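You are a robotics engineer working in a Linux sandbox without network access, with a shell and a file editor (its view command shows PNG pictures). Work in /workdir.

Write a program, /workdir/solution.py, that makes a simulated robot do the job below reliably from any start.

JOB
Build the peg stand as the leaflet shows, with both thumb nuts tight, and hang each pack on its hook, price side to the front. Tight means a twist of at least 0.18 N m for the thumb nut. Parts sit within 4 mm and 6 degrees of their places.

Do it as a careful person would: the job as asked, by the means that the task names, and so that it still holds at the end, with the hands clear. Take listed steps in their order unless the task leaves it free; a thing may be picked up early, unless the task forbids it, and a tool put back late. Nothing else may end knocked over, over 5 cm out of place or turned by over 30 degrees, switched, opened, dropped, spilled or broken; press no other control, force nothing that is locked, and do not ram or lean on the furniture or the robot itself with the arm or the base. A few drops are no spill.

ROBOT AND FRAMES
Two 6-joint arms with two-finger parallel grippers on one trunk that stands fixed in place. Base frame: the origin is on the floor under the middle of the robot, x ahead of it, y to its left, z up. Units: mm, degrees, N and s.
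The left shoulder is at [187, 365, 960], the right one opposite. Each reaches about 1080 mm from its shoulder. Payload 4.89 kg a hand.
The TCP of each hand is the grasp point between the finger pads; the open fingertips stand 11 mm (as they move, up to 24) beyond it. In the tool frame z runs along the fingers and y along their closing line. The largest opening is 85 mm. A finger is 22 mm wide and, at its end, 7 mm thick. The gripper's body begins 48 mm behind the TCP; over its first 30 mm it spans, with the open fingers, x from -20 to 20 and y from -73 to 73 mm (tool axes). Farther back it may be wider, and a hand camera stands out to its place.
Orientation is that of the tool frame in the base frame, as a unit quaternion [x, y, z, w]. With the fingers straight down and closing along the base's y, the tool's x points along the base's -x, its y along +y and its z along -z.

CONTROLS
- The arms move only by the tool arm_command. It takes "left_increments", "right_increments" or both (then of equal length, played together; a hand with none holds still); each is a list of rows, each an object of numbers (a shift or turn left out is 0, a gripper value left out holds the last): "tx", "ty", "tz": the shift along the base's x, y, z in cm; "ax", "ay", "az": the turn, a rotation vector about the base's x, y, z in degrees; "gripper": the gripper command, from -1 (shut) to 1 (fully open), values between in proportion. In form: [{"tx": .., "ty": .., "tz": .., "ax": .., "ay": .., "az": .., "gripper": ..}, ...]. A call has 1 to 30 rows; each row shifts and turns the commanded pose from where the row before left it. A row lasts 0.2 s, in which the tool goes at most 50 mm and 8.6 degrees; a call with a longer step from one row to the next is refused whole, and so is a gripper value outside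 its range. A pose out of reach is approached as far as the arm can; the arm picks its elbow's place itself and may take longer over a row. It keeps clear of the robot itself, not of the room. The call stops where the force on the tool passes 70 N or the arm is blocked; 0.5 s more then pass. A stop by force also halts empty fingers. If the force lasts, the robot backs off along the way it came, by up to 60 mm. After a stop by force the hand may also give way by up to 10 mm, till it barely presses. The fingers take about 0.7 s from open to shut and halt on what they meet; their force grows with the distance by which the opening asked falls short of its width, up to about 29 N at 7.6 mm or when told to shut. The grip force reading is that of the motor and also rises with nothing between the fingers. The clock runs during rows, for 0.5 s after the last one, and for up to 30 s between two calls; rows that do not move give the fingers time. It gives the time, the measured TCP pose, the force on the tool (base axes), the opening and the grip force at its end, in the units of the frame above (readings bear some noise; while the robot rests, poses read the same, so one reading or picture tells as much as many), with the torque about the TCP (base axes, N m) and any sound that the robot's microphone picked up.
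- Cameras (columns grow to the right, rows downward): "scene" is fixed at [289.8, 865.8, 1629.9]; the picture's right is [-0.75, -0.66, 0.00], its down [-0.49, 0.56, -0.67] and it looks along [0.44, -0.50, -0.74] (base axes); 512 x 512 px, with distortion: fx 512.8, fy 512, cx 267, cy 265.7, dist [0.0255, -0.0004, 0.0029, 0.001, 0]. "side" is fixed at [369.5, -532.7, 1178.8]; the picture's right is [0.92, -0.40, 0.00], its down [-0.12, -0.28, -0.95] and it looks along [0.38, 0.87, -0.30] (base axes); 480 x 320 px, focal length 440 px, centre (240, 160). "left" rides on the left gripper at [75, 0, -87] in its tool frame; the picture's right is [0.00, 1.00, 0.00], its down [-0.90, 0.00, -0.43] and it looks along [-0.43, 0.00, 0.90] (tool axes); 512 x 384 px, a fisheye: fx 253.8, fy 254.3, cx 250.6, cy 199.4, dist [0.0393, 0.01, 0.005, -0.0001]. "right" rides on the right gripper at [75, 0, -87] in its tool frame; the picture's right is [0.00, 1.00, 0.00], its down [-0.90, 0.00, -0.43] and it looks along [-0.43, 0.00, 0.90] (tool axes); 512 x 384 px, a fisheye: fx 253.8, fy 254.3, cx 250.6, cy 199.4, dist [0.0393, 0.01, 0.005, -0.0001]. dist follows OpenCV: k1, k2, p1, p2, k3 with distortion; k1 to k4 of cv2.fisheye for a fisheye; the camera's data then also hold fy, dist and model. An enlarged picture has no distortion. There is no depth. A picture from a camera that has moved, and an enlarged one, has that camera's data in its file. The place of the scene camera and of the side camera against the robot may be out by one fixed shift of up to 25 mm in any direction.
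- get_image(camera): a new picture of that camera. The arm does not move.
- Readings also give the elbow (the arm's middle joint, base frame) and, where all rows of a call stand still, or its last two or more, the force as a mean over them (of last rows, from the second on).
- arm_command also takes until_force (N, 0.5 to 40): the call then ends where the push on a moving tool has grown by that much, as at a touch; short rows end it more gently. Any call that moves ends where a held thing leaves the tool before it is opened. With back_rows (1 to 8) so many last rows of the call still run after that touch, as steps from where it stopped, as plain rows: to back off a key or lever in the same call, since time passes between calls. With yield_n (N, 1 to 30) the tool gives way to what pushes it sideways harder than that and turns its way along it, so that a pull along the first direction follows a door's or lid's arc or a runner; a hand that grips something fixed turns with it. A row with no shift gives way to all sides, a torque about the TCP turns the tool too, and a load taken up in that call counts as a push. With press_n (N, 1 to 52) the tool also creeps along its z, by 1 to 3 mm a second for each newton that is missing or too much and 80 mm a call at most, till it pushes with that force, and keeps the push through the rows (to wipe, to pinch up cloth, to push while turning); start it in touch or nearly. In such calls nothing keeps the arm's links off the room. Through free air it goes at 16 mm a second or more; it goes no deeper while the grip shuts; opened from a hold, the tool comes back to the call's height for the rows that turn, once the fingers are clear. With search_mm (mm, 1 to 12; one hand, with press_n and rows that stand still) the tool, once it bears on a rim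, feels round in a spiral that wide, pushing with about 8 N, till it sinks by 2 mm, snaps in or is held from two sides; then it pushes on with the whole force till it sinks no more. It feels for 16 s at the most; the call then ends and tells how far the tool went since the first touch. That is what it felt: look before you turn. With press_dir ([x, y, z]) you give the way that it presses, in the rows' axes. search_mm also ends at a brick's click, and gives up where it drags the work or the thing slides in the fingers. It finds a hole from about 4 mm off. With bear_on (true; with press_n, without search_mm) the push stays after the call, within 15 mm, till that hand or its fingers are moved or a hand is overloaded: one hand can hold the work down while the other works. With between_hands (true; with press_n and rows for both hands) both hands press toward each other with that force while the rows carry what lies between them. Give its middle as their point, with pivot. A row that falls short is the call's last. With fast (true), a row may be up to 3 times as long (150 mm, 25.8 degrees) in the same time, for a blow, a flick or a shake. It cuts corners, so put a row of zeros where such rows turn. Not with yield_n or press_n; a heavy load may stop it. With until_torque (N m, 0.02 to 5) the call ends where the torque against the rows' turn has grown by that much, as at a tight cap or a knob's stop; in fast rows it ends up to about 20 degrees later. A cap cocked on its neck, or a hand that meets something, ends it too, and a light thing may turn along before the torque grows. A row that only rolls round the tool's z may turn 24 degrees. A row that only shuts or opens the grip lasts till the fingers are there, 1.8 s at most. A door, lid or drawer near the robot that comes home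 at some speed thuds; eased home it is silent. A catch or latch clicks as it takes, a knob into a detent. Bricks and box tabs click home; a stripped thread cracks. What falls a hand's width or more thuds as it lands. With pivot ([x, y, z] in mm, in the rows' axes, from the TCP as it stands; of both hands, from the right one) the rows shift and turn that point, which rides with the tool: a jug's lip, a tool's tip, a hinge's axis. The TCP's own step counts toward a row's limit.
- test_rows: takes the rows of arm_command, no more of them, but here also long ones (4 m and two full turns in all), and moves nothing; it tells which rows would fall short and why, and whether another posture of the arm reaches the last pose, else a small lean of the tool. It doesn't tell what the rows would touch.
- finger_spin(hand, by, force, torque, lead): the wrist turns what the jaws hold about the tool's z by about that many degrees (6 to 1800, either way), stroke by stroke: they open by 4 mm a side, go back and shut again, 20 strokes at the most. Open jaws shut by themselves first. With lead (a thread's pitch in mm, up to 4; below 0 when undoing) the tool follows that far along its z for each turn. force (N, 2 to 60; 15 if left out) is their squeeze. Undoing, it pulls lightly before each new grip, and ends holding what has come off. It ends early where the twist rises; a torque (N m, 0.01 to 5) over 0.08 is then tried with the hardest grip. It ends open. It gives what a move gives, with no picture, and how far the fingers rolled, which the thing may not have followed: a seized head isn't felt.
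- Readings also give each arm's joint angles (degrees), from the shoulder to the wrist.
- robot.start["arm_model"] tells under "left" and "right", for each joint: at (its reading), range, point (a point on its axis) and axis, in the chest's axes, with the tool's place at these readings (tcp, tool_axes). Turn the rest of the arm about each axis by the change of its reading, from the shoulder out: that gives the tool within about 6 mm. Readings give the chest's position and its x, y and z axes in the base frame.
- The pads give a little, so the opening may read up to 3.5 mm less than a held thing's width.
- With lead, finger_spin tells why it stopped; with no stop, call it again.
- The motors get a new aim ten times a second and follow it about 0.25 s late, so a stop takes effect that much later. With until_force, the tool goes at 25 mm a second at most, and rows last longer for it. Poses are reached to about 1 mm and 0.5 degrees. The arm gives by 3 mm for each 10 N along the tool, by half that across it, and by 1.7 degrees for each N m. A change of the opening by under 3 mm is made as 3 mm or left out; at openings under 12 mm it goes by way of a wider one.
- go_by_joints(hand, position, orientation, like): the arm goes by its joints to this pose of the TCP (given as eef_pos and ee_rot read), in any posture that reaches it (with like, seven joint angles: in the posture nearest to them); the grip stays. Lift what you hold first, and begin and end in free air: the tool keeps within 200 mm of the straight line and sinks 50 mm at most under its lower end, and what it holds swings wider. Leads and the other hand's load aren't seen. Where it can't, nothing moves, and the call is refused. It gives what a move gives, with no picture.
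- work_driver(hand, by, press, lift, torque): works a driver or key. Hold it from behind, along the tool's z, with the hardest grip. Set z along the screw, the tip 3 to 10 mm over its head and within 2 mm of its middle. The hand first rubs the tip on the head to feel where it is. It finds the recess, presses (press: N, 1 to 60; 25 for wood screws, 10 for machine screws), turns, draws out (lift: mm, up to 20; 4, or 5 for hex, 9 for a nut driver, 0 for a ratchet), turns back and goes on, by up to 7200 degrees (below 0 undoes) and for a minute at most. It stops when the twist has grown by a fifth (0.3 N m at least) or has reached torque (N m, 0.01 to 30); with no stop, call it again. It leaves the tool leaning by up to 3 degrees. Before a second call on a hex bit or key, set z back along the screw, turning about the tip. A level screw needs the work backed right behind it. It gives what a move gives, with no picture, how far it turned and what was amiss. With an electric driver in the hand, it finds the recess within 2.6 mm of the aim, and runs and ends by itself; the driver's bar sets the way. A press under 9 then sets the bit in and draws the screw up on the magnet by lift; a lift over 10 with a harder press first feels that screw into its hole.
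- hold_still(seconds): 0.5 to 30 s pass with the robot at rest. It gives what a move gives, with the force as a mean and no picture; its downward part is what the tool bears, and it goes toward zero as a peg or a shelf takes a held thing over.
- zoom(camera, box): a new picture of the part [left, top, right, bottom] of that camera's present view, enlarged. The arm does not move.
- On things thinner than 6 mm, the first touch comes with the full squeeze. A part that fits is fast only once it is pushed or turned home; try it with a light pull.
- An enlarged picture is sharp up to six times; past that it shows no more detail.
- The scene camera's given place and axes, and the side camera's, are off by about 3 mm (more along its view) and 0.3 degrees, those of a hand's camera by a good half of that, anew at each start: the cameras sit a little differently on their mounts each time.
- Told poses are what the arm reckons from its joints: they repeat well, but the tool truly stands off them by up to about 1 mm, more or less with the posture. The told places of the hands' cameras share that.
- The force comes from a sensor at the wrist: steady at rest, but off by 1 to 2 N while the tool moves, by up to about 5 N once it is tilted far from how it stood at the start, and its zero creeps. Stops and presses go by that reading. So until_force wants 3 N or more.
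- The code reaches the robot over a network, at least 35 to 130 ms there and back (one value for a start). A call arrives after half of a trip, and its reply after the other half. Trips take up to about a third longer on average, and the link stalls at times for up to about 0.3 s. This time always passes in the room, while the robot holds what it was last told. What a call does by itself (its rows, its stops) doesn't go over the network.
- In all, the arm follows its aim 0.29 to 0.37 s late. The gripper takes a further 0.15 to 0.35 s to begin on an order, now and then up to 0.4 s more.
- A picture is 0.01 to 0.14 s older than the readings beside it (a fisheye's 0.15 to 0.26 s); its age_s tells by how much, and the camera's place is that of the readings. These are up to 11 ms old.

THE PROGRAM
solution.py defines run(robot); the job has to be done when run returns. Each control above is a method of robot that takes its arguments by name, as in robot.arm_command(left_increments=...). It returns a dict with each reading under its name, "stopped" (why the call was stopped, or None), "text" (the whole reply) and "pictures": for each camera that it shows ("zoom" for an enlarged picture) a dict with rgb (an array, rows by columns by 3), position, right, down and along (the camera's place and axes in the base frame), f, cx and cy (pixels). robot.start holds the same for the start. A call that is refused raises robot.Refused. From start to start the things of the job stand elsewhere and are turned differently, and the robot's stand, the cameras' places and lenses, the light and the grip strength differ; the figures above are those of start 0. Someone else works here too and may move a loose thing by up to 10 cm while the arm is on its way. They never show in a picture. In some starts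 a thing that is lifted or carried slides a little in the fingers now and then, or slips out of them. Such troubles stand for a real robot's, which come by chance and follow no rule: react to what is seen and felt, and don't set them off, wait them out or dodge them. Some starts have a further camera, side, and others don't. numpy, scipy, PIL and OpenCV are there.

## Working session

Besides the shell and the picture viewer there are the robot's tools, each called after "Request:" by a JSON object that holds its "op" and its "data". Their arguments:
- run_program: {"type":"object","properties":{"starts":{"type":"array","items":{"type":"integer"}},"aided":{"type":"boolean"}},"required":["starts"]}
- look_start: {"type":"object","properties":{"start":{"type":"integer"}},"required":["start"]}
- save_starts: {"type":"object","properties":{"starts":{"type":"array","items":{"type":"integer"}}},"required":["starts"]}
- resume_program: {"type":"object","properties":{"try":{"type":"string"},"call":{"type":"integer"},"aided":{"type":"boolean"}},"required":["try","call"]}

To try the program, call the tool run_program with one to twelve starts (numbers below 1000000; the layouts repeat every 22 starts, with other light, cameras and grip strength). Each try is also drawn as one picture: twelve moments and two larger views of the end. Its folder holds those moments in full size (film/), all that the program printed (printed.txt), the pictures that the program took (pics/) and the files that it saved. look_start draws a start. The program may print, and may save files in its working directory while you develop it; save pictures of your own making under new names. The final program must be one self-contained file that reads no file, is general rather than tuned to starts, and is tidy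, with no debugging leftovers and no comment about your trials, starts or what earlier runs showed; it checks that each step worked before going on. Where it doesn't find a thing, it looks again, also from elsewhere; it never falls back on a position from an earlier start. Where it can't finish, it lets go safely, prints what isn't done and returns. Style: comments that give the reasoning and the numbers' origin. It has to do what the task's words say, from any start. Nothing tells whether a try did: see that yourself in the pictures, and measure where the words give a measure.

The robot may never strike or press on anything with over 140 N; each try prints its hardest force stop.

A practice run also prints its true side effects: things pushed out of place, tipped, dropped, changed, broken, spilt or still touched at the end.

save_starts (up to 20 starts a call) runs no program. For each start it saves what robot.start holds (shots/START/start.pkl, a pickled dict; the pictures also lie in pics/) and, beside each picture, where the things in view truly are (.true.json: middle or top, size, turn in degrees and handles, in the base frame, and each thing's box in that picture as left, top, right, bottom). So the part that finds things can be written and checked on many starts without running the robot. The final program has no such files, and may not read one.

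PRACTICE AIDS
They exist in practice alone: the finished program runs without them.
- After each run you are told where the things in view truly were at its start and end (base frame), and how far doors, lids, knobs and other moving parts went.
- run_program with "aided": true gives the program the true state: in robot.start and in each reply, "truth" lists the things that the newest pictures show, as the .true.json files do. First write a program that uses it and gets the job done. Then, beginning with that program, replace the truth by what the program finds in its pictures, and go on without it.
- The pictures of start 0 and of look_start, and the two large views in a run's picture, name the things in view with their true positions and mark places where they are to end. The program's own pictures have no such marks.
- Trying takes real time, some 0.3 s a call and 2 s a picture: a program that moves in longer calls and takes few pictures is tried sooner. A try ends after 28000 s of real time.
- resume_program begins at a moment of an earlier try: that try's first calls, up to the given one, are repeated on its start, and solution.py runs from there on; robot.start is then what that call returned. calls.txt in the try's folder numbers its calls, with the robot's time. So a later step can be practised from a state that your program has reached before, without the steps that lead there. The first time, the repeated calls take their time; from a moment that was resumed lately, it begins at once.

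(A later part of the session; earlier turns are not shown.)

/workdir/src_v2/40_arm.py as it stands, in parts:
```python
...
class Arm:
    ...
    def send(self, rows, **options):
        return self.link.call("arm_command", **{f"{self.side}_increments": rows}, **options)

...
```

```bash
cd /workdir && cat src/30_vision* src/50_finding*
```

```text
# ----------------------------------------------------------------------------------------------
# Vision. A part is found by laying its edges over a picture and moving it till they meet edges
# there. That needs no fixed colour or brightness, and the same code serves all parts and cameras.
# ----------------------------------------------------------------------------------------------

# A hand's camera sits about 2 mm and 0.2 degrees off its told place, says the robot's data.
MOUNT_SLACK = (2.0, 2.0, 3.5, 0.25, 0.25, 0.25)


class Mount(Adjustable):
    """What is learnt about a camera: the correction to its told pose, in its own frame, and the
    colour in which it shows grey."""

    def __init__(self):
        super().__init__(np.eye(4), MOUNT_SLACK, np.eye(4))
        self.grey = np.ones(3)


class View:
    """A picture with its camera, and the bodies (hands, mostly) that may be in the way."""

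    def __init__(self, picture, mount, blockers=()):
        self.rgb, self.mount, self.blockers = np.asarray(picture["rgb"]), mount, list(blockers)
        self.told = frame(picture["position"], picture["along"], np.array(picture["down"]))
        self.focal = np.array([picture["f"], picture.get("fy", picture["f"])])
        self.centre = np.array([picture["cx"], picture["cy"]])
        self.fisheye = picture["dist"] if picture.get("model") == "fisheye" else None
        self.size = np.array(self.rgb.shape[1::-1])
        self.unclaimed = np.ones(self.rgb.shape[:2], np.uint8)

    @property
    def pose(self):
        return self.told @ self.mount.pose

    def project(self, points, pose=None):
        local = apply(inverse(self.pose if pose is None else pose), points)
        if self.fisheye is None:
            return self.centre + self.focal * local[..., :2] / np.maximum(local[..., 2:], 1e-3)
        aside = np.maximum(np.linalg.norm(local[..., :2], axis=-1, keepdims=True), 1e-9)
        angle = np.arctan2(aside, local[..., 2:])
        bent = angle * (1 + sum(k * angle ** (2 * i + 2) for i, k in enumerate(self.fisheye)))
        return self.centre + self.focal * local[..., :2] * bent / aside

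    def on_plane(self, pixels, point, normal=Z):
        """Where the lines of sight through the pixels meet a plane."""
        flat = (np.atleast_2d(pixels) - self.centre) / self.focal
        if self.fisheye is not None:
            flat = cv2.fisheye.undistortPoints(flat[None], np.eye(3), np.array(self.fisheye))[0]
        rays = np.column_stack([flat, np.ones(len(flat))]) @ self.pose[:3, :3].T
        eye = place(self.pose)
        return eye + rays * (np.dot(point - eye, normal) / (rays @ normal))[:, None]

    def pixel_size(self, point):
        return np.linalg.norm(point - place(self.pose)) / self.focal[0]

    def inside(self, pixels, border=3):
        return ((pixels >= border) & (pixels < self.size - 1 - border)).all(axis=-1)

    def hidden(self, points, bodies=(), grow=-0.12):
        """Which points the blockers or the given bodies cover. A body is taken a little smaller
        than it is, or it would cover its own edges."""
        eye, hidden = place(self.pose), np.zeros(len(points), bool)
        for body in self.blockers:
            hidden |= body.hides(points, eye, 0.8)
        for body in bodies:
            hidden |= body.hides(points, eye, grow)
        return hidden

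    def smooth(self, blur):
        """Brightness and two colour channels, scaled so that the grain has a slope of 1."""
        picture = cv2.cvtColor(self.rgb, cv2.COLOR_RGB2YCrCb).astype(np.float32)
        picture = cv2.GaussianBlur(picture, (0, 0), blur)
        slopes = np.hypot(*np.gradient(picture, axis=(0, 1)))[::3, ::3]
        # Most of any picture is plain, so the lower quartile shows the grain alone.
        return picture / np.float32(np.percentile(slopes, 25, axis=(0, 1)) + 0.12 / blur)

    @functools.lru_cache(maxsize=18)
    def edginess(self, blur):
        """For 12 directions, from -100 to 100: how surely an edge runs across it at each pixel.

        Six times the grain counts half, so a faint edge counts and a glaring one does not outvote
        the rest. Print and clutter change both along and across, and so cancel.
        """
        v, u = np.gradient(self.smooth(blur), axis=(0, 1))
        uu, uv, vv = (np.einsum("ijk,ijk->ij", *pair) for pair in ((u, u), (u, v), (v, v)))
        sure = np.zeros((12, *uu.shape), np.int8)
        for index, angle in enumerate(np.radians(np.arange(12) * 15, dtype=np.float32)):
            power = np.cos(angle) ** 2 * uu + np.sin(2 * angle) * uv + np.sin(angle) ** 2 * vv
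            sure[index, 1:-1, 1:-1] = (100 * power / (power + 36))[1:-1, 1:-1]
        return (sure - np.roll(sure, 6, axis=0)) * self.unclaimed.astype(np.int8)

    def blind_to(self, bodies):
        """The same view without the edges of these bodies, so that no other can claim them."""
        view = copy.copy(self)
        view.unclaimed = self.unclaimed.copy()
        for body in bodies:
            points = apply(body.pose, self.edges(body, [b for b in bodies if b is not body], 3)[0])
            for point, pixel in zip(points, np.round(self.project(points)).astype(int)):
                cv2.circle(view.unclaimed, pixel, round(2.5 / self.pixel_size(point)), 0, -1)
        return view

    def mask(self, colour):
        return colour_mask(self.rgb / self.mount.grey, colour)

    def pixels_of(self, points, bodies=()):
        """Which points are in plain view, and their rows and columns."""
        pixels = self.project(points)
        shown = self.inside(pixels) & ~self.hidden(points, bodies)
        return shown, tuple(np.round(pixels[shown]).astype(int).T[::-1])

    def edges(self, body, others, pixels_apart):
        """The body's visible edge points, in its own frame, and their normals in the picture."""
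        skin = apply(body.pose, body.shape.skin[::7])
        skin = skin[self.inside(self.project(skin), -30)]
        if not len(skin):
            return np.zeros((0, 3)), np.zeros((0, 2))
        local, tangents = body.shape.edge_points(apply(inverse(body.pose), place(self.pose)),
                                                 pixels_apart * self.pixel_size(skin.mean(axis=0)))
        pixels = self.project(apply(body.pose, local))
        keep = self.inside(pixels)
        keep[keep] = ~self.hidden(apply(body.pose, local[keep]), [body, *others])
        local, tangents, pixels = local[keep], tangents[keep], pixels[keep]
        along = self.project(apply(body.pose, local + 0.01 * tangents)) - pixels
        along /= np.maximum(np.linalg.norm(along, axis=1, keepdims=True), 1e-12)
        return local, along[:, ::-1] * (-1, 1)


def colour_mask(balanced, colour):
    """Where a picture has the colour. Hue and colourfulness are taken from the ratios of the
    channels, which do not change with the brightness."""
    red, green, blue = np.log(cv2.GaussianBlur(balanced, (0, 0), 1.0) + 6).transpose(2, 0, 1)
    tint = red - (green + blue) / 2, (green - blue) * 0.866
    hue, spread, least, most = colour
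    return ((np.abs((heading(tint) - hue + 180) % 360 - 180) <= spread)
            & (least <= np.hypot(*tint)) & (np.hypot(*tint) < most))


def sample(picture, pixels):
    """The picture's values at pixels of any array shape, interpolated."""
    flat = np.asarray(pixels, np.float32).reshape(-1, 2)
    padded = np.zeros((-(-len(flat) // 1024) * 1024, 2), np.float32)
    padded[:len(flat)] = flat
    values = cv2.remap(picture, padded.reshape(-1, 1024, 2), None, cv2.INTER_LINEAR,
                       borderMode=cv2.BORDER_REPLICATE)
    return values.reshape(len(padded), -1)[:len(flat)].reshape(np.shape(pixels)[:-1] + (-1,))


def match(views, body, moves, step, others=()):
    """For each of the moves, which lie step mm apart: how well the body's edges then meet those
    of some enlarged pictures, from about 0 to 1."""
    total, count = np.zeros(len(moves)), 25     # so that a few lucky points score little
    for view in views:
        blur = float(2 ** np.clip(np.round(np.log2(step / 2 / view.pixel_size(body.middle))), 0, 3))
        local, normals = view.edges(body, others, 3 + 2 * blur)
        direction = np.round(heading(normals.T) / 15).astype(int) % 12
        # At most 16 points for each direction, so that a long part's ends have their say.
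        keep = [index for group in (np.flatnonzero(direction == way) for way in range(12))
                for index in group[::len(group) // 16 + 1]]
        if keep:
            points = np.float32(apply(inverse(view.pose) @ body.pose, local[keep]))
            x, y, z = np.float32(moves @ view.pose[:3, :3]).T[:, :, None] + points.T[:, None]
            lens = zip((x, y), view.focal, view.centre, view.size)
            u, v = (np.clip(aside / z * float(focal) + float(centre + 0.5), 0, size - 1).astype(int)
                    for aside, focal, centre, size in lens)
            total += view.edginess(blur)[direction[keep], v, u].sum(axis=1)
            count += len(keep)
    return total / count / 100


def search(views, body, reach, axes=(X, Y, Z), turns=(0 * Z,), others=(), steps=8):
    """Try the body on a grid, reach mm to each side along the axes, and turned at its pivot by
    each of the rotation vectors. Moves it to the best place, or to the nearer of two that are
    nearly as good, and gives the score."""
    spots = grid(*[np.linspace(-1, 1, 2 * steps + 1)] * len(axes))
    moves, pivot, best = reach * spots @ np.array(axes), place(body.pose @ body.pivot), (-1, None)
    for vector, size in zip(turns, np.linalg.norm(turns, axis=1)):
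        pose = shift(pivot) @ turn(vector) @ shift(-pivot) @ body.pose
        scores = (match(views, Body(body.shape, pose), moves, reach / steps, others)
                  - 0.02 * (np.linalg.norm(spots, axis=1) + size / max(1, np.abs(turns).max())))
        if scores.max() > best[0]:
            best = scores.max(), shift(moves[scores.argmax()]) @ pose
    body.pose = best[1]
    return best[0]


def nearest_edges(view, pixels, normals, reach):
    """For each pixel, how far along its normal the likeliest edge lies, and how clear it is.

    Rounded corners and shadows lay further edges beside the true ones. So all pixels first vote
    on one shift of the whole outline, and each then takes the clearest edge near that.
    """
    offsets = np.arange(-1.5 * reach - 5, 1.5 * reach + 5.1, 0.5)
    along = normals[:, ::-1] * (-1, 1)
    spots = (pixels[:, None, None] + offsets[:, None, None] * normals[:, None, None]
             + np.array([-2.5, 0, 2.5])[:, None] * along[:, None, None])
    profiles = sample(view.smooth(1.0), spots).mean(axis=2)
    change = np.linalg.norm(profiles[:, 4:] - profiles[:, :-4], axis=2) / 2
    before, here, after = change[:, :-2], change[:, 1:-1], change[:, 2:]
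    offsets, rows, width = offsets[3:-3], np.arange(len(pixels)), max(1.5, reach / 4)
    rival = 0.5 * here.max(axis=1, keepdims=True)
    clear = here ** 2 / (here ** 2 + rival ** 2 + 25.0) * ((here >= before) & (here > after))

    shifts = grid(*[np.linspace(-reach, reach, 17)] * 2)
    shifts = shifts[np.linalg.norm(shifts, axis=1) <= reach]
    spread = cv2.GaussianBlur(clear, (0, 1), 2 * width)
    votes = spread[rows, np.round(2 * (shifts @ normals.T - offsets[0])).astype(int)].sum(axis=1)
    nearness = 1 - 0.1 * (shifts ** 2).sum(axis=1) / reach ** 2
    expected = normals @ shifts[np.argmax(votes * nearness)]

    score = clear * np.exp(-0.5 * ((offsets - expected[:, None]) / width) ** 2)
    pick = rows, np.argmax(score, axis=1)
    curve = np.minimum(before[pick] - 2 * here[pick] + after[pick], -1e-6)
    fine = np.clip(0.5 * (before[pick] - after[pick]) / curve, -0.5, 0.5)
    return offsets[pick[1]] + 0.5 * fine, score[pick] / 0.8 * sample(view.unclaimed, pixels)[:, 0]


def fit(views, bodies, mounts=(), others=(), reach=5.0):
    """Move the bodies and the mounts, each within its slack, till the edges meet the pictures'.

    reach is how many pixels off they may be at first. Gives the least of the bodies' supports.
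    """
    free = [thing for thing in (*bodies, *mounts) if thing.slack.any()]
    slack = np.concatenate([thing.slack for thing in free] or [[]])
    steps = np.concatenate([thing.step for thing in free] or [[]])
    for round_, span in enumerate(np.r_[np.geomspace(reach, 1.5, 6), 1.5, 1.5]):
        if round_ % 3 == 0:
            seen = [(view, body, *view.edges(body, [b for b in (*bodies, *others) if b is not body],
                                             6)) for view in views for body in bodies]
            seen = [entry for entry in seen if len(entry[2])]
        # The unknowns are in units of the slack. The pull back to the first guess fades for one
        # that is far out, so that a real slide in one direction is not spread over the others.
        moved = steps / np.where(slack, slack, np.inf)
        pull = 1 / (1 + (moved / 3) ** 2)
        matrix, vector = np.diag(pull), -pull * moved
        votes = {body: [np.zeros(3)] for body in bodies}
        for view, body, local, normals in seen:
            pixels = view.project(apply(body.pose, local))
            miss, clear = nearest_edges(view, pixels, normals, span)
            # Rounded corners put real edges some 0.3 mm off the model's.
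            unsure = 0.5 + 0.3 / view.pixel_size(apply(body.pose, local.mean(axis=0)))
            votes[body].append(clear * (np.abs(miss) < 0.5 + 1.3 * unsure))
            effect = np.zeros((len(local), len(slack)))
            for index in np.flatnonzero(slack):
                thing, first = free[index // 6], index - index % 6
                if thing in (body, view.mount):
                    pose = thing.stepped(steps[first:first + 6]
                                         + 0.01 * slack[index] * np.eye(6)[index % 6])
                    new = (view.project(apply(pose, local)) if thing is body
                           else view.project(apply(body.pose, local), view.told @ pose))
                    effect[:, index] = 100 * ((new - pixels) * normals).sum(axis=1)
            # Points on one edge err alike, so a whole outline counts as 30 points at the most.
            weight = clear / (1 + (miss / span) ** 2) / unsure ** 2 * min(1, 30 / len(local))
            matrix = matrix + effect.T @ (weight[:, None] * effect)
            vector = vector + effect.T @ (weight * miss)
        steps = steps + slack * np.linalg.solve(matrix, vector)
        for index, thing in enumerate(free):
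            thing.pose = thing.stepped(steps[6 * index:6 * index + 6])
    for body in bodies:
        body.support = np.concatenate(votes[body]).mean()
    return min(body.support for body in bodies)


# ----------------------------------------------------------------------------------------------
# Finding the parts among everything else on the table.
# ----------------------------------------------------------------------------------------------
< truncated lines 270-275 >
...centile(grey, range(35, 96, 6)):
        # The opening parts the plate from a rail that touches it.
        light = cv2.morphologyEx((grey > level).astype(np.uint8), cv2.MORPH_OPEN, np.ones((9, 9)))
        for outline in cv2.findContours(light, cv2.RETR_LIST, cv2.CHAIN_APPROX_NONE)[0]:
            flat = view.on_plane(outline[:, 0].astype(float), eye - 400 * Z)[:, :2]
            middle, sides, angle = cv2.minAreaRect(flat.astype(np.float32))
            if (min(sides) < 60 or not 2.0 < max(sides) / min(sides) < 2.7
                    or cv2.contourArea(flat.astype(np.float32)) < 0.8 * np.prod(sides)):
                continue
            middle = eye + (np.r_[middle, eye[2] - 400] - eye) * 300 / max(sides)
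            if any(np.linalg.norm(middle - other.middle) < 25 and other.support > 0.6
                   for other in found):
                continue
            for yaw in angle + 90 * (sides[0] > sides[1]) + np.array([0, 180]):
                pose = shift(middle) @ turn(Z, yaw) @ shift(37.5, 0, -PLATE_TOP)
                found.append(Body(FOOT, pose, (10, 10, 15, 0, 0, 2)))
                fit([view], found[-1:], reach=5)
    return max((foot for foot in found if foot.support > 0.4), key=lambda foot: foot.support,
               default=None)


# Colours as hue, spread of hue, and least and most colourfulness. Measured: the posts show 12
# degrees and 1.3, the packs 28 and 1.45, 102 and 0.7, -148 and 0.9; the wooden holders 38 and 0.8
# and the board 33 and 0.38.
RED, WOOD, BROWN = (9, 12, 0.6, 9), (38, 8, 0.58, 1.2), (33, 15, 0.22, 0.6)
GREY, STEEL = (0, 180, 0, 0.25), (0, 180, 0, 0.55)      # steel mirrors the board
PACK_COLOURS = {"orange": (27, 8, 1.0, 9), "green": (102, 30, 0.35, 9), "blue": (-148, 25, 0.45, 9)}


def slab(x, y, top=0.0):
    return Shape([box(x, y, (-60, top))], spacing=400)


def find_board(views, foot):
    """The work board's ranges along the foot's x and y: the largest patch of brown about it."""
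    cells = grid(range(-400, 400, 10), range(-800, 800, 10), [0])
    brown = np.zeros(len(cells), np.uint8)
    for view in views:
        shown, pixels = view.pixels_of(apply(foot.pose, cells))
        brown[shown] |= view.mask(BROWN)[pixels]
    brown = cv2.morphologyEx(brown.reshape(80, -1), cv2.MORPH_OPEN, np.ones((3, 3)))
    patches = cv2.connectedComponents(brown)[1].ravel()
    board = cells[patches == np.bincount(patches, patches > 0).argmax()]
    return np.percentile(board[:, :2], (0, 100), axis=0).T + (-5, 5)


def resting(shape, up, height=0.0):
    """The pose in which the shape's direction up points upward, with its lowest point at height."""
    pose = inverse(frame(shape.middle, up, Y if abs(unit(up)[1]) < 0.5 else X))
    return raised(pose, height - apply(pose, shape.skin)[:, 2].min())


class Kind:
    """What to look for: a shape, its colour, and the ways in which it may rest on the board.

    symmetry: the turn about its z after which it is the same. rests: its poses over the board,
    first the one in which it comes. tilt: by how much it wobbles in them. anchor: a point that
    shows its colour from all sides. paint: points that have the colour; they lie inside a part
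    that is all of one colour, or else on its surface, as do the plain ones. twins: the axes of
    the half turns that change its looks but little.
    """

    def __init__(self, name, shape, colour, symmetry, rests, tilt, anchor, paint, plain=(),
                 twins=()):
        self.name, self.shape, self.colour, self.symmetry = name, shape, colour, symmetry
        self.rests, self.tilt, self.anchor = rests, tilt, anchor
        self.paint, self.plain = paint, np.reshape(plain, (-1, 3))
        self.twins = [shift(shape.middle) @ turn(axis, 180) @ shift(-shape.middle)
                      for axis in twins]

    def body(self, pose, tilt):
        """A part of this kind that may be a little off in place, height and heading."""
        return Body(self.shape, pose, (3, 3, 4, tilt, tilt, 3),
                    inverse(pose) @ shift(apply(pose, self.shape.middle)))

    def likeness(self, views, body, others=()):
        """The share of the visible paint that has the colour, times that of the plain spots that
        don't. Glare may halve a colour."""
        faded, share = tuple(np.multiply(self.colour, (1, 1.25, 0.5, 1))), 1.0
        others = [body, *others] if len(self.plain) else others
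        for spots, painted in ((self.paint, True), (self.plain, False)):
            agree = [view.mask(faded)[view.pixels_of(apply(body.pose, spots), others)[1]] == painted
                     for view in views]
            share *= np.concatenate([[not painted], *agree]).mean()
        return share


def rests(shape, *ups):
    return [resting(shape, np.array(up, float)) for up in ups]


# A fallen post or rail often has one end on a socket or a holder, some 40 mm up.
POSTS = Kind("post", POST, RED, 90, rests(POST, Z, X, (1, 0, 0.2), (1, 0, -0.2)), 1, (0, 0, 110),
             grid((-5, 5), (-5, 5), range(10, 171, 10)))
RAILS = Kind("rail", RAIL, GREY, 180, rests(RAIL, Z, X), 0.2, (0, 37, 18),
             grid([0], range(-110, 111, 10), (10, 15)), twins=[Y])
NUTS = Kind("thumb nut", NUT, GREY, 1, rests(NUT, Z, -Z, X), 0.2, (0, 0, 12),
            grid(range(-8, 9, 4), range(-8, 9, 4), [10]), twins=[Y])
BARS = Kind("bar", BAR, WOOD, 180, rests(BAR, Z), 0.2, (0, 37, -20),
            grid([0], range(-90, 91, 10), [-20]))
# Off its bar, a hook rests on one of the seven faces of its hull that lie under its centre of
# mass. The last two, with the prong raised aslant, are narrow.
HOOKS = Kind("hook", HOOK, STEEL, 360,
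             [shift(0, 0, BAR_HEIGHT),
              *rests(HOOK, (0.1, 0, 1), (0.12, 1, 0), (0.12, -1, 0), -X, (0.3, 0, -1),
                     (-0.7, 0, 1), (-1, 0, -1))],
             1, (TAB_X, 0, -8), np.vstack([grid([TAB_X], (-6, 0, 6), (-18, -6, 6)),
                                           grid(range(-60, -9, 5), [0], [PRONG_Z])]))


def pack_kind(name):
    """The header is coloured on both sides, the margins under it on the price side alone."""
    margins = np.vstack([grid([0], (-22, 22), range(-34, -17, 4)),
                         grid([0], (-25, 25), range(-94, -17, 7))])
    paint = np.vstack([grid((-1, 1), (-22, -16, -10, 10, 16, 22), (-2, 3, 8)), margins - X])
    plain = np.vstack([margins + X, grid((-11, 11), (-8, 0, 8), (-66, -58, -50))])
    return Kind(f"{name} pack", PACK, PACK_COLOURS[name], 360,
                rests(PACK, Z, Y, (-1, 0, 1.5), *grid([-1], (0, -0.7, 0.7), (0, -0.4, 0.4))), 3,
                (0, 15, 3), paint, plain, (X, Y, Z))


PACKS = {name: pack_kind(name) for name in PACK_COLOURS}


def seed_pixels(view, colour, stride):
    """A grid of the pixels that have the colour."""
    mask = view.mask(colour)[::stride, ::stride]
    if colour in (GREY, STEEL):     # so are the table and the plate, but they don't stand out
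        small = cv2.blur(view.rgb, (stride, stride))[::stride, ::stride]
        contrast = cv2.absdiff(small, cv2.medianBlur(small, 23)).max(axis=2)
        mask = mask & (cv2.dilate(contrast, None) > 12)
    return float(stride) * np.argwhere(mask)[:, ::-1]


def leads(view, kind, poses, region, known):
    """Likely poses of the kind in one picture, each with a score. In each of the resting poses,
    its anchor is tried at all spots of its colour that no known body explains."""
    floor = region.pose[2, 3]
    pixels = seed_pixels(view, kind.colour, max(1, round(2.5 / view.pixel_size(
        view.on_plane(view.centre, floor * Z)[0]))))
    pixels = pixels[~view.hidden(view.on_plane(pixels, (floor + PLATE_TOP + 4) * Z), known, 3)]
    for rest in poses:
        anchor, skin = apply(rest, kind.anchor), apply(rest, kind.shape.skin)
        seeds = view.on_plane(pixels, (floor + anchor[2]) * Z)
        flat = apply(inverse(region.pose), seeds) * (1, 1, 0)
        seeds = seeds[region.shape.solids[0].depth(flat) < 5]
        # From one turn to the next, the part's ends move by about 6 mm.
        yaws = np.arange(0, kind.symmetry if abs(rest[2, 2]) > 0.999 else 360,
                         np.degrees(6 / np.hypot(*(skin - anchor).T[:2]).max()))
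        # The taller the part, the faster its outline changes from place to place.
        cells = np.unique(seeds[:, :2] // (6000 / skin[:, 2].max()), axis=0, return_inverse=True)[1]
        for cell in np.unique(cells):
            spots = seeds[cells.ravel() == cell]
            middle = spots.mean(axis=0)
            turned = [shift(middle) @ turn(Z, yaw) @ shift(-anchor) @ rest for yaw in yaws]
            scores = np.array([match([view], Body(kind.shape, pose), spots - middle, 3)
                               for pose in turned])
            while scores.max() > 0.12:
                which, where = np.unravel_index(scores.argmax(), scores.shape)
                yield scores.max(), shift(spots[where] - middle) @ turned[which]
                scores[:, np.linalg.norm(spots - spots[where], axis=1) < 25] = 0


def settle(views, kind, pose, known, askew):
    """The part near this pose that fits the pictures best; its merit tells how well. It is taken
    to be turned over, or to lie askew where that is allowed, only if that fits clearly better."""
    def fitted(pose, tilt, axes, reaches, doubt):
        body = kind.body(pose, tilt)
        for reach in reaches:       # the ends move by that much from one turn to the next
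            turns = grid(*[(-1, 0, 1)] * len(axes)) @ axes * np.degrees(reach / kind.shape.radius)
            search(views, body, reach, turns=turns, others=known, steps=3)
        body = kind.body(body.pose, tilt)
        for reach in (8, 4):
            fit(views, [body], others=known, reach=reach)
        # Any picture has something that fits the one corner that shows of a hidden part.
        shown = sorted(view.pixels_of(apply(body.pose, kind.shape.skin), known)[0].mean()
                       for view in views)[-2:]
        body.merit = body.support * kind.likeness(views, body, known) * np.sqrt(np.mean(shown))
        return body.merit - doubt, body, tilt, doubt

    found = [fitted(pose, kind.tilt, [Z], (9, 4.5, 2.2), 0)]
    if askew:
        found.append(fitted(pose, 4, [X, Y, Z], (12, 9, 9, 4.5, 2.2), 0.04))
    _, best, tilt, doubt = max(found, key=lambda entry: entry[0])
    found += [fitted(best.pose @ twin, tilt, [Z], [3], doubt + 0.02) for twin in kind.twins]
    log('   settle', kind.name, [round(float(f[1].merit), 2) for f in found]) if len(views) < 4 else 0  #dev
    return max(found, key=lambda entry: entry[0])[1]


def shortlist(views, shape, poses, known, count):
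    """Those of the poses that match all views best once they are shifted a little, no two alike."""
    picked = []
    for body in sorted((Body(shape, pose) for pose in poses),
                       key=lambda body: -search(views, body, 7, others=known, steps=3)):
        skin = apply(body.pose, shape.skin)
        if all(np.linalg.norm(skin - apply(pose, shape.skin), axis=1).mean() > 8
               for pose in picked):
            picked.append(body.pose)
    return picked[:count]


def hunt(views, kind, count, poses, region, known, hints=()):
    """Parts of the kind over the region, apart from the known bodies, the likeliest first: count
    of them should be there, resting in one of the poses or near one of the hints."""
    views = [view.blind_to(known) for view in views]
    ranked = sorted((lead for view in views for lead in leads(view, kind, poses, region, known)),
                    key=lambda lead: -lead[0])[:100 + 50 * len(poses)]
    tried = (shortlist(views, kind.shape, hints, known, 2 * count + 2)
             + shortlist(views, kind.shape, [pose for _, pose in ranked], known,
                         2 * count + 3 + len(poses)))
    found = []
    for body in sorted((settle(views, kind, pose, known, len(poses) > 1) for pose in tried),
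                       key=lambda body: -body.merit):
        # Nothing lies under the table's top, but a survey tells heights only to about 7 mm.
        sunk = region.pose[2, 3] - BOARD_HEIGHT - apply(body.pose, kind.shape.skin)[:, 2].min()
        if body.merit > 0.25 and sunk < 7 and all(
                np.hypot(*(body.middle - other.middle)[:2]) > 25
                and other.gap(body.middle[None], 9) > 5 for other in found):
            found.append(body)
    return found


# In the leaflet's print the packs' colours are duller.
PRINTED = {"orange": (20, 12, 0.25, 9), "green": (115, 40, 0.13, 9), "blue": (-140, 25, 0.25, 9)}


def printed_masks(view):
    """Where light paper bears each of the packs' colours."""
    paper = np.percentile(view.rgb.reshape(-1, 3), 70, axis=0)
    light = cv2.blur(view.rgb[..., 1], (61, 61)) > 0.5 * paper[1]
    return {name: (colour_mask(view.rgb * paper.mean() / paper, colour) & light).astype(np.float32)
            for name, colour in PRINTED.items()}


def green_prints(masks):
    """The boxes (left, top, width, height) of the green patches, the largest first. Nothing in
    the leaflet is green but the one pack."""
    joined = cv2.morphologyEx(masks["green"].astype(np.uint8), cv2.MORPH_CLOSE, np.ones((5, 5)))
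    boxes = cv2.connectedComponentsWithStats(joined)[2][1:]
    return [found[:4] for found in sorted(boxes, key=lambda found: -found[4])[:3] if found[4] > 8]


def read_order(view, to_the_left):
    """The packs' colours from left to right in an enlarged part of the leaflet, or None.

    The three are drawn alike, evenly spaced in a row, and closer together than they are wide
    twice over; that tells them from the parts list and from the posts, which are orange too.
    """
    masks, scores = printed_masks(view), {}
    for left, top, width, height in green_prints(masks):
        if not 25 < width < 80:
            continue
        pattern = np.pad(masks["green"][top:top + height, left:left + width], 4)
        alike = {name: cv2.matchTemplate(np.pad(mask, 400), pattern, cv2.TM_CCOEFF_NORMED)
                 for name, mask in masks.items()}
        pitches = np.mgrid[-2 * width:2 * width, -2 * width:2 * width].reshape(2, -1).T
        lengths = np.linalg.norm(pitches, axis=1)
        pitches = pitches[(0.9 * width < lengths) & (lengths < 2 * width)
                          & (pitches @ unit(to_the_left) < -0.6 * lengths)]
        for order in itertools.permutations(masks):
            spots = {name: (left + 396, top + 396) + (slot - order.index("green")) * pitches
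                     for slot, name in enumerate(order)}
            score = np.min([alike[name][v, u] for name, spot in spots.items()
                            for u, v in [spot.T]], axis=0).max()
            scores[order] = max(score, scores.get(order, 0))
    ranked = sorted(scores, key=scores.get, reverse=True)
    log('order',[(o,round(float(scores[o]),2)) for o in ranked[:2]])  #dev
    return ranked[0] if ranked and scores[ranked[0]] > max(0.35, scores[ranked[1]] + 0.12) else None
```

```bash
cd /workdir && cat src/60_stand* ; cat dev/inject.py; cat dev/quiet.py; awk '$3=="s"{print $1":"$2":"$4}' runs/038_start19/calls.txt | sed 's/arm_command/A/; s/zoom/Z/' | sed -n 195,300p | tr '\n' ' '
```

```text
# ----------------------------------------------------------------------------------------------
# How the parts are held, and where they go.
# ----------------------------------------------------------------------------------------------

class Grasp:
    """The tool's pose in a part's frame, the part's width there, and how far to open for it. In
    a rough grasp the part may turn as the fingers close."""

    def __init__(self, pose, width, opening, cost=0.0, rough=False):
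        self.pose, self.width, self.opening = pose, width, opening
        self.cost, self.rough = cost, rough


def grasps(point, approach, closing, width, opening, leans=(0,), cost=0.0):
    """Grasps with the camera on either side, leaning about the closing line by each of leans.
    The fingers point at the point, and their leading corner ends level with it."""
    return [Grasp(shift(point) @ turn(closing, lean) @ frame((0, 0, 0), approach, side * closing)
                  @ shift(0, 0, -fingertip(width) - 11 * np.tan(np.radians(abs(lean)))),
                  width, opening, cost + 2 * abs(lean)) for lean in leans for side in (1, -1)]


# In all grasps the fingertips stay 3 mm or more over what lies under them. Each part has one for
# the way it comes. The others are for a part that has fallen: leaning ones reach under the stand,
# narrow and shallow ones go between other things, and one at 45 degrees to two of a part's sides
# turns it from the one to the other.
ASLANT = (0, -20, 20, -35, 35)


def post_grasps():
    yield from grasps(Z * (SHOULDER - 31), -Z, Y, 16, 40)
    for z in (95, 65, 125):     # near its centre of mass
        yield from grasps((-4, 0, z), -X, Y, 16, 34, (-45, -25, 0, 25), 60 + abs(z - 95))
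        yield from grasps((0, 0, z), -X, Y, 16, 23, (-25, 0, 25), 140 + abs(z - 95))


def rail_grasps():
    for y in (0, -30, 30):
        for up in (1, -1):
            yield from grasps((0, y, 12.5 - 7.5 * up), -up * Z, X, 6, 26, cost=3 * abs(y))
            yield from grasps((0, y, 12.5 - 3.5 * up), -up * Z, X, 6, 16, cost=3 * abs(y) + 40)
    for y in (-18, 18):         # beside the middle notch
        yield from grasps((-6, y, 12.5), -X, Z, 25, 42, cost=60)
        yield from grasps((-2, y, 12.5), -X, Z, 25, 33, cost=120)


def nut_grasps():
    for opening, cost in ((50, 0), (38, 40)):
        for up in (1, -1):
            yield from grasps(Z * (9 - 5 * up), -up * Z, Y, 30, opening, (0, 20), cost)
            yield from grasps((-4.3, 0, 9 + 1.8 * up), (-1, 0, -up), Y, 30, opening, cost=cost + 90)
        yield from grasps((-8, 0, 10), -X, Y, 30, opening, (0, -20, 20), cost + 120)


def hook_grasps():
    """By the tab, across both plates, across their width or across the front one's height."""
    yield from grasps((TAB_X, 0, 4.1), -Z, X, 2, 17)
    yield from grasps((0, 0, -13), -Z, X, 11, 24, ASLANT + (-10, 10), 40)
    yield from grasps((-2, 0, -13), -Z, Y, 20, 34, ASLANT, 100)
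    yield from grasps((-2, 0, 2), Z, Y, 20, 34, ASLANT, 100)
    for side in (1, -1):
        yield from grasps((0, 0.8 * side, -6.3), (0, -side, -1), X, 11, 24, cost=90)
        yield from grasps((0, 7.8 * side, -5.3), (0, -side, 1), X, 11, 24, cost=130)
        yield from grasps((0, -6 * side, -1.5), -side * Y, X, 11, 24, ASLANT[:3], 100)
        yield from grasps((-2, -6 * side, -7.8), -side * Y, Z, 37, 50, ASLANT, 120)
        yield from grasps((2.5, 0, -8 - 6 * side), X, Y, 20, 34, (30 * side, 45 * side), 60)
        yield from grasps((2.5, 8 * side, -7.8), X, Z, 37, 50, (30 * side, 45 * side), 120)


def pack_grasps():
    """A card is pinched at a top corner, which leaves its hole free, or taken by its blister,
    which cannot buckle."""
    for side in (1, -1):
        yield from grasps((0, 19.5 * side, -2), -Z, X, 2, 14, (0, -10 * side, -20 * side),
                          5 - 5 * side)
        yield from grasps((0, 10 * side, 2), (0, -side, -1), X, 2, 16, cost=100)
        yield from grasps((0, 12 * side, -15), -side * Y, X, 2, 16, ASLANT, 140)
        yield from grasps((2.5 * side, 0, -58), -side * X, Y, 40, 52, range(-40, 41, 10), 60)
        yield from grasps((2.5 * side, 0, -58), -side * X, Z, 46, 58, range(-40, 41, 10), 90)


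GRASPS = {POST: [*post_grasps()], RAIL: [*rail_grasps()], NUT: [*nut_grasps()],
          HOOK: [*hook_grasps()], PACK: [*pack_grasps()]}
HANDLES = {POST: grid([0], [0], (65, 95, 125)), RAIL: grid([0], (-37, 37), [12]), NUT: [10 * Z],
           HOOK: [(-2, 0, -8), *grid((-25, -45), [0], [PRONG_Z])], PACK: [-58 * Z]}


def rough_grasps(body, first_roll):
    """Pinches at the part's handles from all directions that suit the arm, square or not."""
    skin = np.vstack([solid.skin(3) for solid in body.shape.solids])
    card = (np.abs(skin[:, 0]) < 2) & (body.shape is PACK)
    for point, pitch, azimuth, roll, depth in itertools.product(
            HANDLES[body.shape], (-10, 5, 20, 35, 44, 52), range(-60, 61, 30), range(0, 360, 30),
            (4, -1, -6)):
        tips = (inverse(body.pose) @ shift(body.at(*point)) @ turn(Z, azimuth) @ turn(Y, -pitch)
                @ DOWN @ turn(Z, first_roll + roll) @ shift(0, 0, depth))
        x, y, z = apply(inverse(tips), skin).T
        between, on_pads = (np.abs(x) < 12) & (z < 0), (np.abs(x) < 10) & (z < -3) & ~card
        # The widest place has to lie well on the pads, or they would squeeze the part out.
        if on_pads.any() and np.ptp(y[between]) < min(50, np.ptp(y[on_pads]) + 1):
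            width, middle = np.ptp(y[between]), (y[between].min() + y[between].max()) / 2
            # Behind the stand, an upright hand is at the very end of its reach.
            cost = 3 * width - 5 * depth + 200 * (pitch < 10)
            yield Grasp(tips @ shift(0, middle, -fingertip(width)), width,
                        4 * round(width / 4) + 12, cost, rough=True)


# How a part may be laid down on the board to be taken anew. A rail or a pack that lies on its
# face can only be turned over on the stand: put on the wrong way round, and then taken off again.
LAID_DOWN = {POST: rests(POST, X), RAIL: rests(RAIL, Z, -Z, X), NUT: rests(NUT, Z, X, -Z),
             HOOK: HOOKS.rests[1:-2], PACK: rests(PACK, -X, X)}
WRONG_WAY_ROUND = {RAIL: RAILS.twins, PACK: [turn(Z, 180)]}
# Seen from above in the leaflet, the cards hang 34 mm in front of the rail's middle.
HANGING = np.array([-34, 0, PRONG_Z + 2 - HOLE_RADIUS])
# The way of a card's hole along the prong, in the hook's frame.
THREADING = [PRONG_TIP - 16 * X, PRONG_TIP, PRONG_BEND, np.array([HANGING[0], 0, PRONG_Z]), HANGING]
NUT_TRAVEL = 7.0        # from where a nut rests on the stud's tip down to the rail


class Seat:
    """A place in the finished stand.

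    base: the seats that have to be filled first. where: gives the pose in which a part is let go
    there. entry: how far above that pose it first meets the stand. mouth: the point of the part,
    in its own frame, that does so. play: how far above that pose it may stop and yet be home.
    That reads about 1.5 mm high, and a nut or a hook that misses stands only 4 mm higher.
    """

    def __init__(self, name, kind, base, where, entry=0.0, mouth=(0, 0, 0), play=5.0):
        self.name, self.kind, self.base, self.where = name, kind, base, where
        self.entry, self.mouth, self.play = entry, mouth, play
        self.part, self.done = None, False
        self.stale = False      # whether the part may have moved since it was last measured
        self.errand = None      # the Stop to which the part that is held for this seat goes next
        self.origin = None      # the pose from which it was taken
        self.setbacks = 0
        self.waits = 0          # how often the hand has found no way to its part
        self.failed = collections.Counter()     # how often each grasp has failed

    @property
    def ready(self):
        return all(seat.done for seat in self.base)

    def way_in(self):
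        """The part's poses from free air to its place."""
        if self.kind.shape is PACK:
            return [self.where() @ shift(point - HANGING) for point in THREADING]
        return [raised(self.where(), self.entry + 30), self.where()]

    def holds(self, part):
        """Whether the part is well within the 4 mm and 6 degrees that are allowed here."""
        off = step_between(self.where(), part.pose)
        if self.kind is NUTS:       # anywhere on the thread
            off[2] -= np.clip(off[2], -NUT_TRAVEL, 0)
        yaw, half = heading((inverse(self.where()) @ part.pose)[:3, 0]), self.kind.symmetry / 2
        return (np.linalg.norm(off[:3]) < 3.2 and angle_between(axis_of(part.pose, 2), Z) < 4.5
                and abs((yaw + half) % (2 * half) - half) < 5.5)


class Stop:
    """Where a part is taken or left: its poses from free air to there, and how to bring it in."""

    def __init__(self, way, bring=None, final=False):
        self.way, self.bring, self.final = way, bring, final

    def turned(self, degrees):
        return Stop([pose @ turn(Z, degrees) for pose in self.way], self.bring, self.final)


def plan_stand(foot, order):
    """The seats in the leaflet's order. Each pose comes from the parts below as last measured."""
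    def level(point, height, along):
        return frame(np.r_[point[:2], foot.at(0, 0, PLATE_TOP + height)[2]], Z, along)

    def stud(post):
        return post.part.at(0, 0, STUD_TOP)

    def post_pose(y):
        return foot.pose @ shift(0, y, PLATE_TOP)

    def rail_pose():
        left, right = map(stud, posts)
        return level((left + right) / 2, SHOULDER, left - right)

    def nut_pose(post):
        return level(stud(post), SHOULDER + RAIL_TOP + NUT_TRAVEL, axis_of(foot.pose, 1))

    def hook_pose(y):
        along = axis_of(rail.part.pose, 1)
        along *= np.sign(along @ axis_of(foot.pose, 1))
        return level(place(rail.part.pose) + y * along, SHOULDER + NOTCH_FLOOR, along)

    def pack_pose(hook):
        return frame(hook.part.at(*HANGING), Z, axis_of(hook.where(), 1))

    sides = {"left": SPAN, "right": -SPAN}
    posts = [Seat(f"{side} post", POSTS, [], functools.partial(post_pose, y),
                  SOCKET_TOP - PLATE_TOP) for side, y in sides.items()]
    rail = Seat("rail", RAILS, posts, rail_pose, STUD_TOP - SHOULDER, (0, 0, NOTCH_FLOOR))
    nuts = [Seat(f"{side} thumb nut", NUTS, [post, rail], functools.partial(nut_pose, post), 4,
                 play=3.3) for side, post in zip(sides, posts)]
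    hooks = [Seat(f"{side} hook", HOOKS, [rail], functools.partial(hook_pose, y), 31,
                  (-20, 0, -10), 3.3) for side, y in zip(("left", "middle", "right"), NOTCHES)]
    packs = [Seat(f"{colour} pack", PACKS[colour], [hook], functools.partial(pack_pose, hook))
             for colour, hook in zip(order, hooks)]
    return posts + [rail] + nuts + hooks + packs
# dev: practise the recovery by letting parts fall on the way (never in the final program)
DROP_CHANCE = {POST: 0.4, RAIL: 0.6, NUT: 0.5, HOOK: 0.15, PACK: 0.4}
_DROP = {'phase': None, 'rng': None, 'done': set()}
_take, _send = Job.take, Arm.send
def _take_with_drop(self, seat, body, views):
    if _DROP['rng'] is None: _DROP['rng'] = np.random.default_rng(int(_time.time() * 1000) % 2**31)
    rng = _DROP['rng']; _DROP['phase'] = None
    if seat.name not in _DROP['done']:
        _DROP['done'].add(seat.name)
        if rng.random() < DROP_CHANCE[seat.kind.shape]:
            _DROP['phase'] = 0 if rng.random() < 0.3 else 1; _DROP['shut'] = False; _DROP['share'] = rng.uniform(0.25, 1)
    try: return _take(self, seat, body, views)
    except Trouble:
        _DROP['phase'] = None
        raise
def _send_with_drop(self, rows, **options):
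    if _DROP['phase'] is not None and self.side == 'left':
        moving = [i for i, r in enumerate(rows) if 'tx' in r]
        if not moving and rows[0].get('gripper') == -1: _DROP['shut'] = True
        elif moving and _DROP['shut']:
            if _DROP['phase'] == 0:
                k = min(int(_DROP['share'] * len(moving)), len(moving) - 1); _DROP['phase'] = None
                rows = [dict(r) for r in rows[:k + 3]] + [{}] * 2; rows[k]['gripper'] = self.command_for(self.grasp.width + 14)
                _send(self, rows[:30]); reply = _send(self, [{'gripper': -1.0}])
                print('INJECTED drop at', place(self.pose).round())
                return dict(reply, stopped='stopped: the held thing left the tool')
            _DROP['phase'] -= 1
    return _send(self, rows, **options)
Job.take, Arm.send = _take_with_drop, _send_with_drop
# dev: the full log goes to log.txt; printed.txt gets only what is notable
_logfile = open('log.txt', 'w')
_print = print
def print(*a, **k):
    line = ' '.join(map(str, a)); _logfile.write(line + '\n'); _logfile.flush()
    if not line.startswith('[') or any(w in line for w in ('SLID', 'ROUGH', 'FOOT')): _print(line[:90], flush=True)
195:435.4:A 196:435.5:Z 197:439.1:A 198:439.1:Z 199:443.2:A 200:443.2:Z 201:446.9:A 202:446.9:Z 203:451.4:A 204:451.4:Z 205:455.1:A 206:455.2:Z 207:459.2:A 208:459.3:Z 209:462.9:A 210:463.0:Z 211:467.3:A 212:467.4:Z 213:470.9:A 214:471.0:Z 215:474.3:A 216:474.4:Z 217:476.2:A 218:479.4:A 219:481.0:A 220:484.5:A 221:488.0:A 222:492.1:A 223:492.2:Z 224:492.6:Z 225:492.6:Z 226:495.1:A 227:495.1:Z 228:495.3:Z 229:497.3:A 230:499.7:A 231:501.2:A 232:503.7:A 233:507.7:A 234:510.3:A 235:510.4:Z 236:513.9:A 237:514.0:Z 238:516.0:A 239:519.4:A 240:520.9:A 241:520.9:Z 242:523.5:A 243:524.4:A 244:524.5:Z 245:526.7:A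 246:527.6:A 247:527.7:Z 248:530.3:A 249:531.1:A 250:531.3:Z 251:533.9:A 252:534.7:A 253:534.8:Z 254:537.0:A 255:537.8:A 256:537.9:Z 257:570.0:A 258:570.1:Z 259:573.7:A 260:573.8:Z 261:577.7:A 262:577.8:Z 263:581.4:A 264:581.5:Z 265:585.5:A 266:585.6:Z 267:589.2:A 268:589.3:Z 269:594.7:A 270:597.0:A 271:599.3:A 272:600.8:A 273:605.2:A 274:606.7:A 275:610.4:A 276:611.8:A 277:616.3:A 278:617.6:A 279:621.3:A 280:622.5:A 281:626.2:A 282:627.5:A 283:631.2:A 284:632.5:A 285:636.2:A 286:637.5:A 287:641.2:A 288:642.5:A 289:648.1:A 290:649.4:A 291:653.1:A 292:654.4:A 293:658.9:A 294:660.6:A 295:664.3:A 296:665.5:A 297:668.0:A 298:669.3:A 299:682.9:finger_spin 300:696.6:finger_spin 
```

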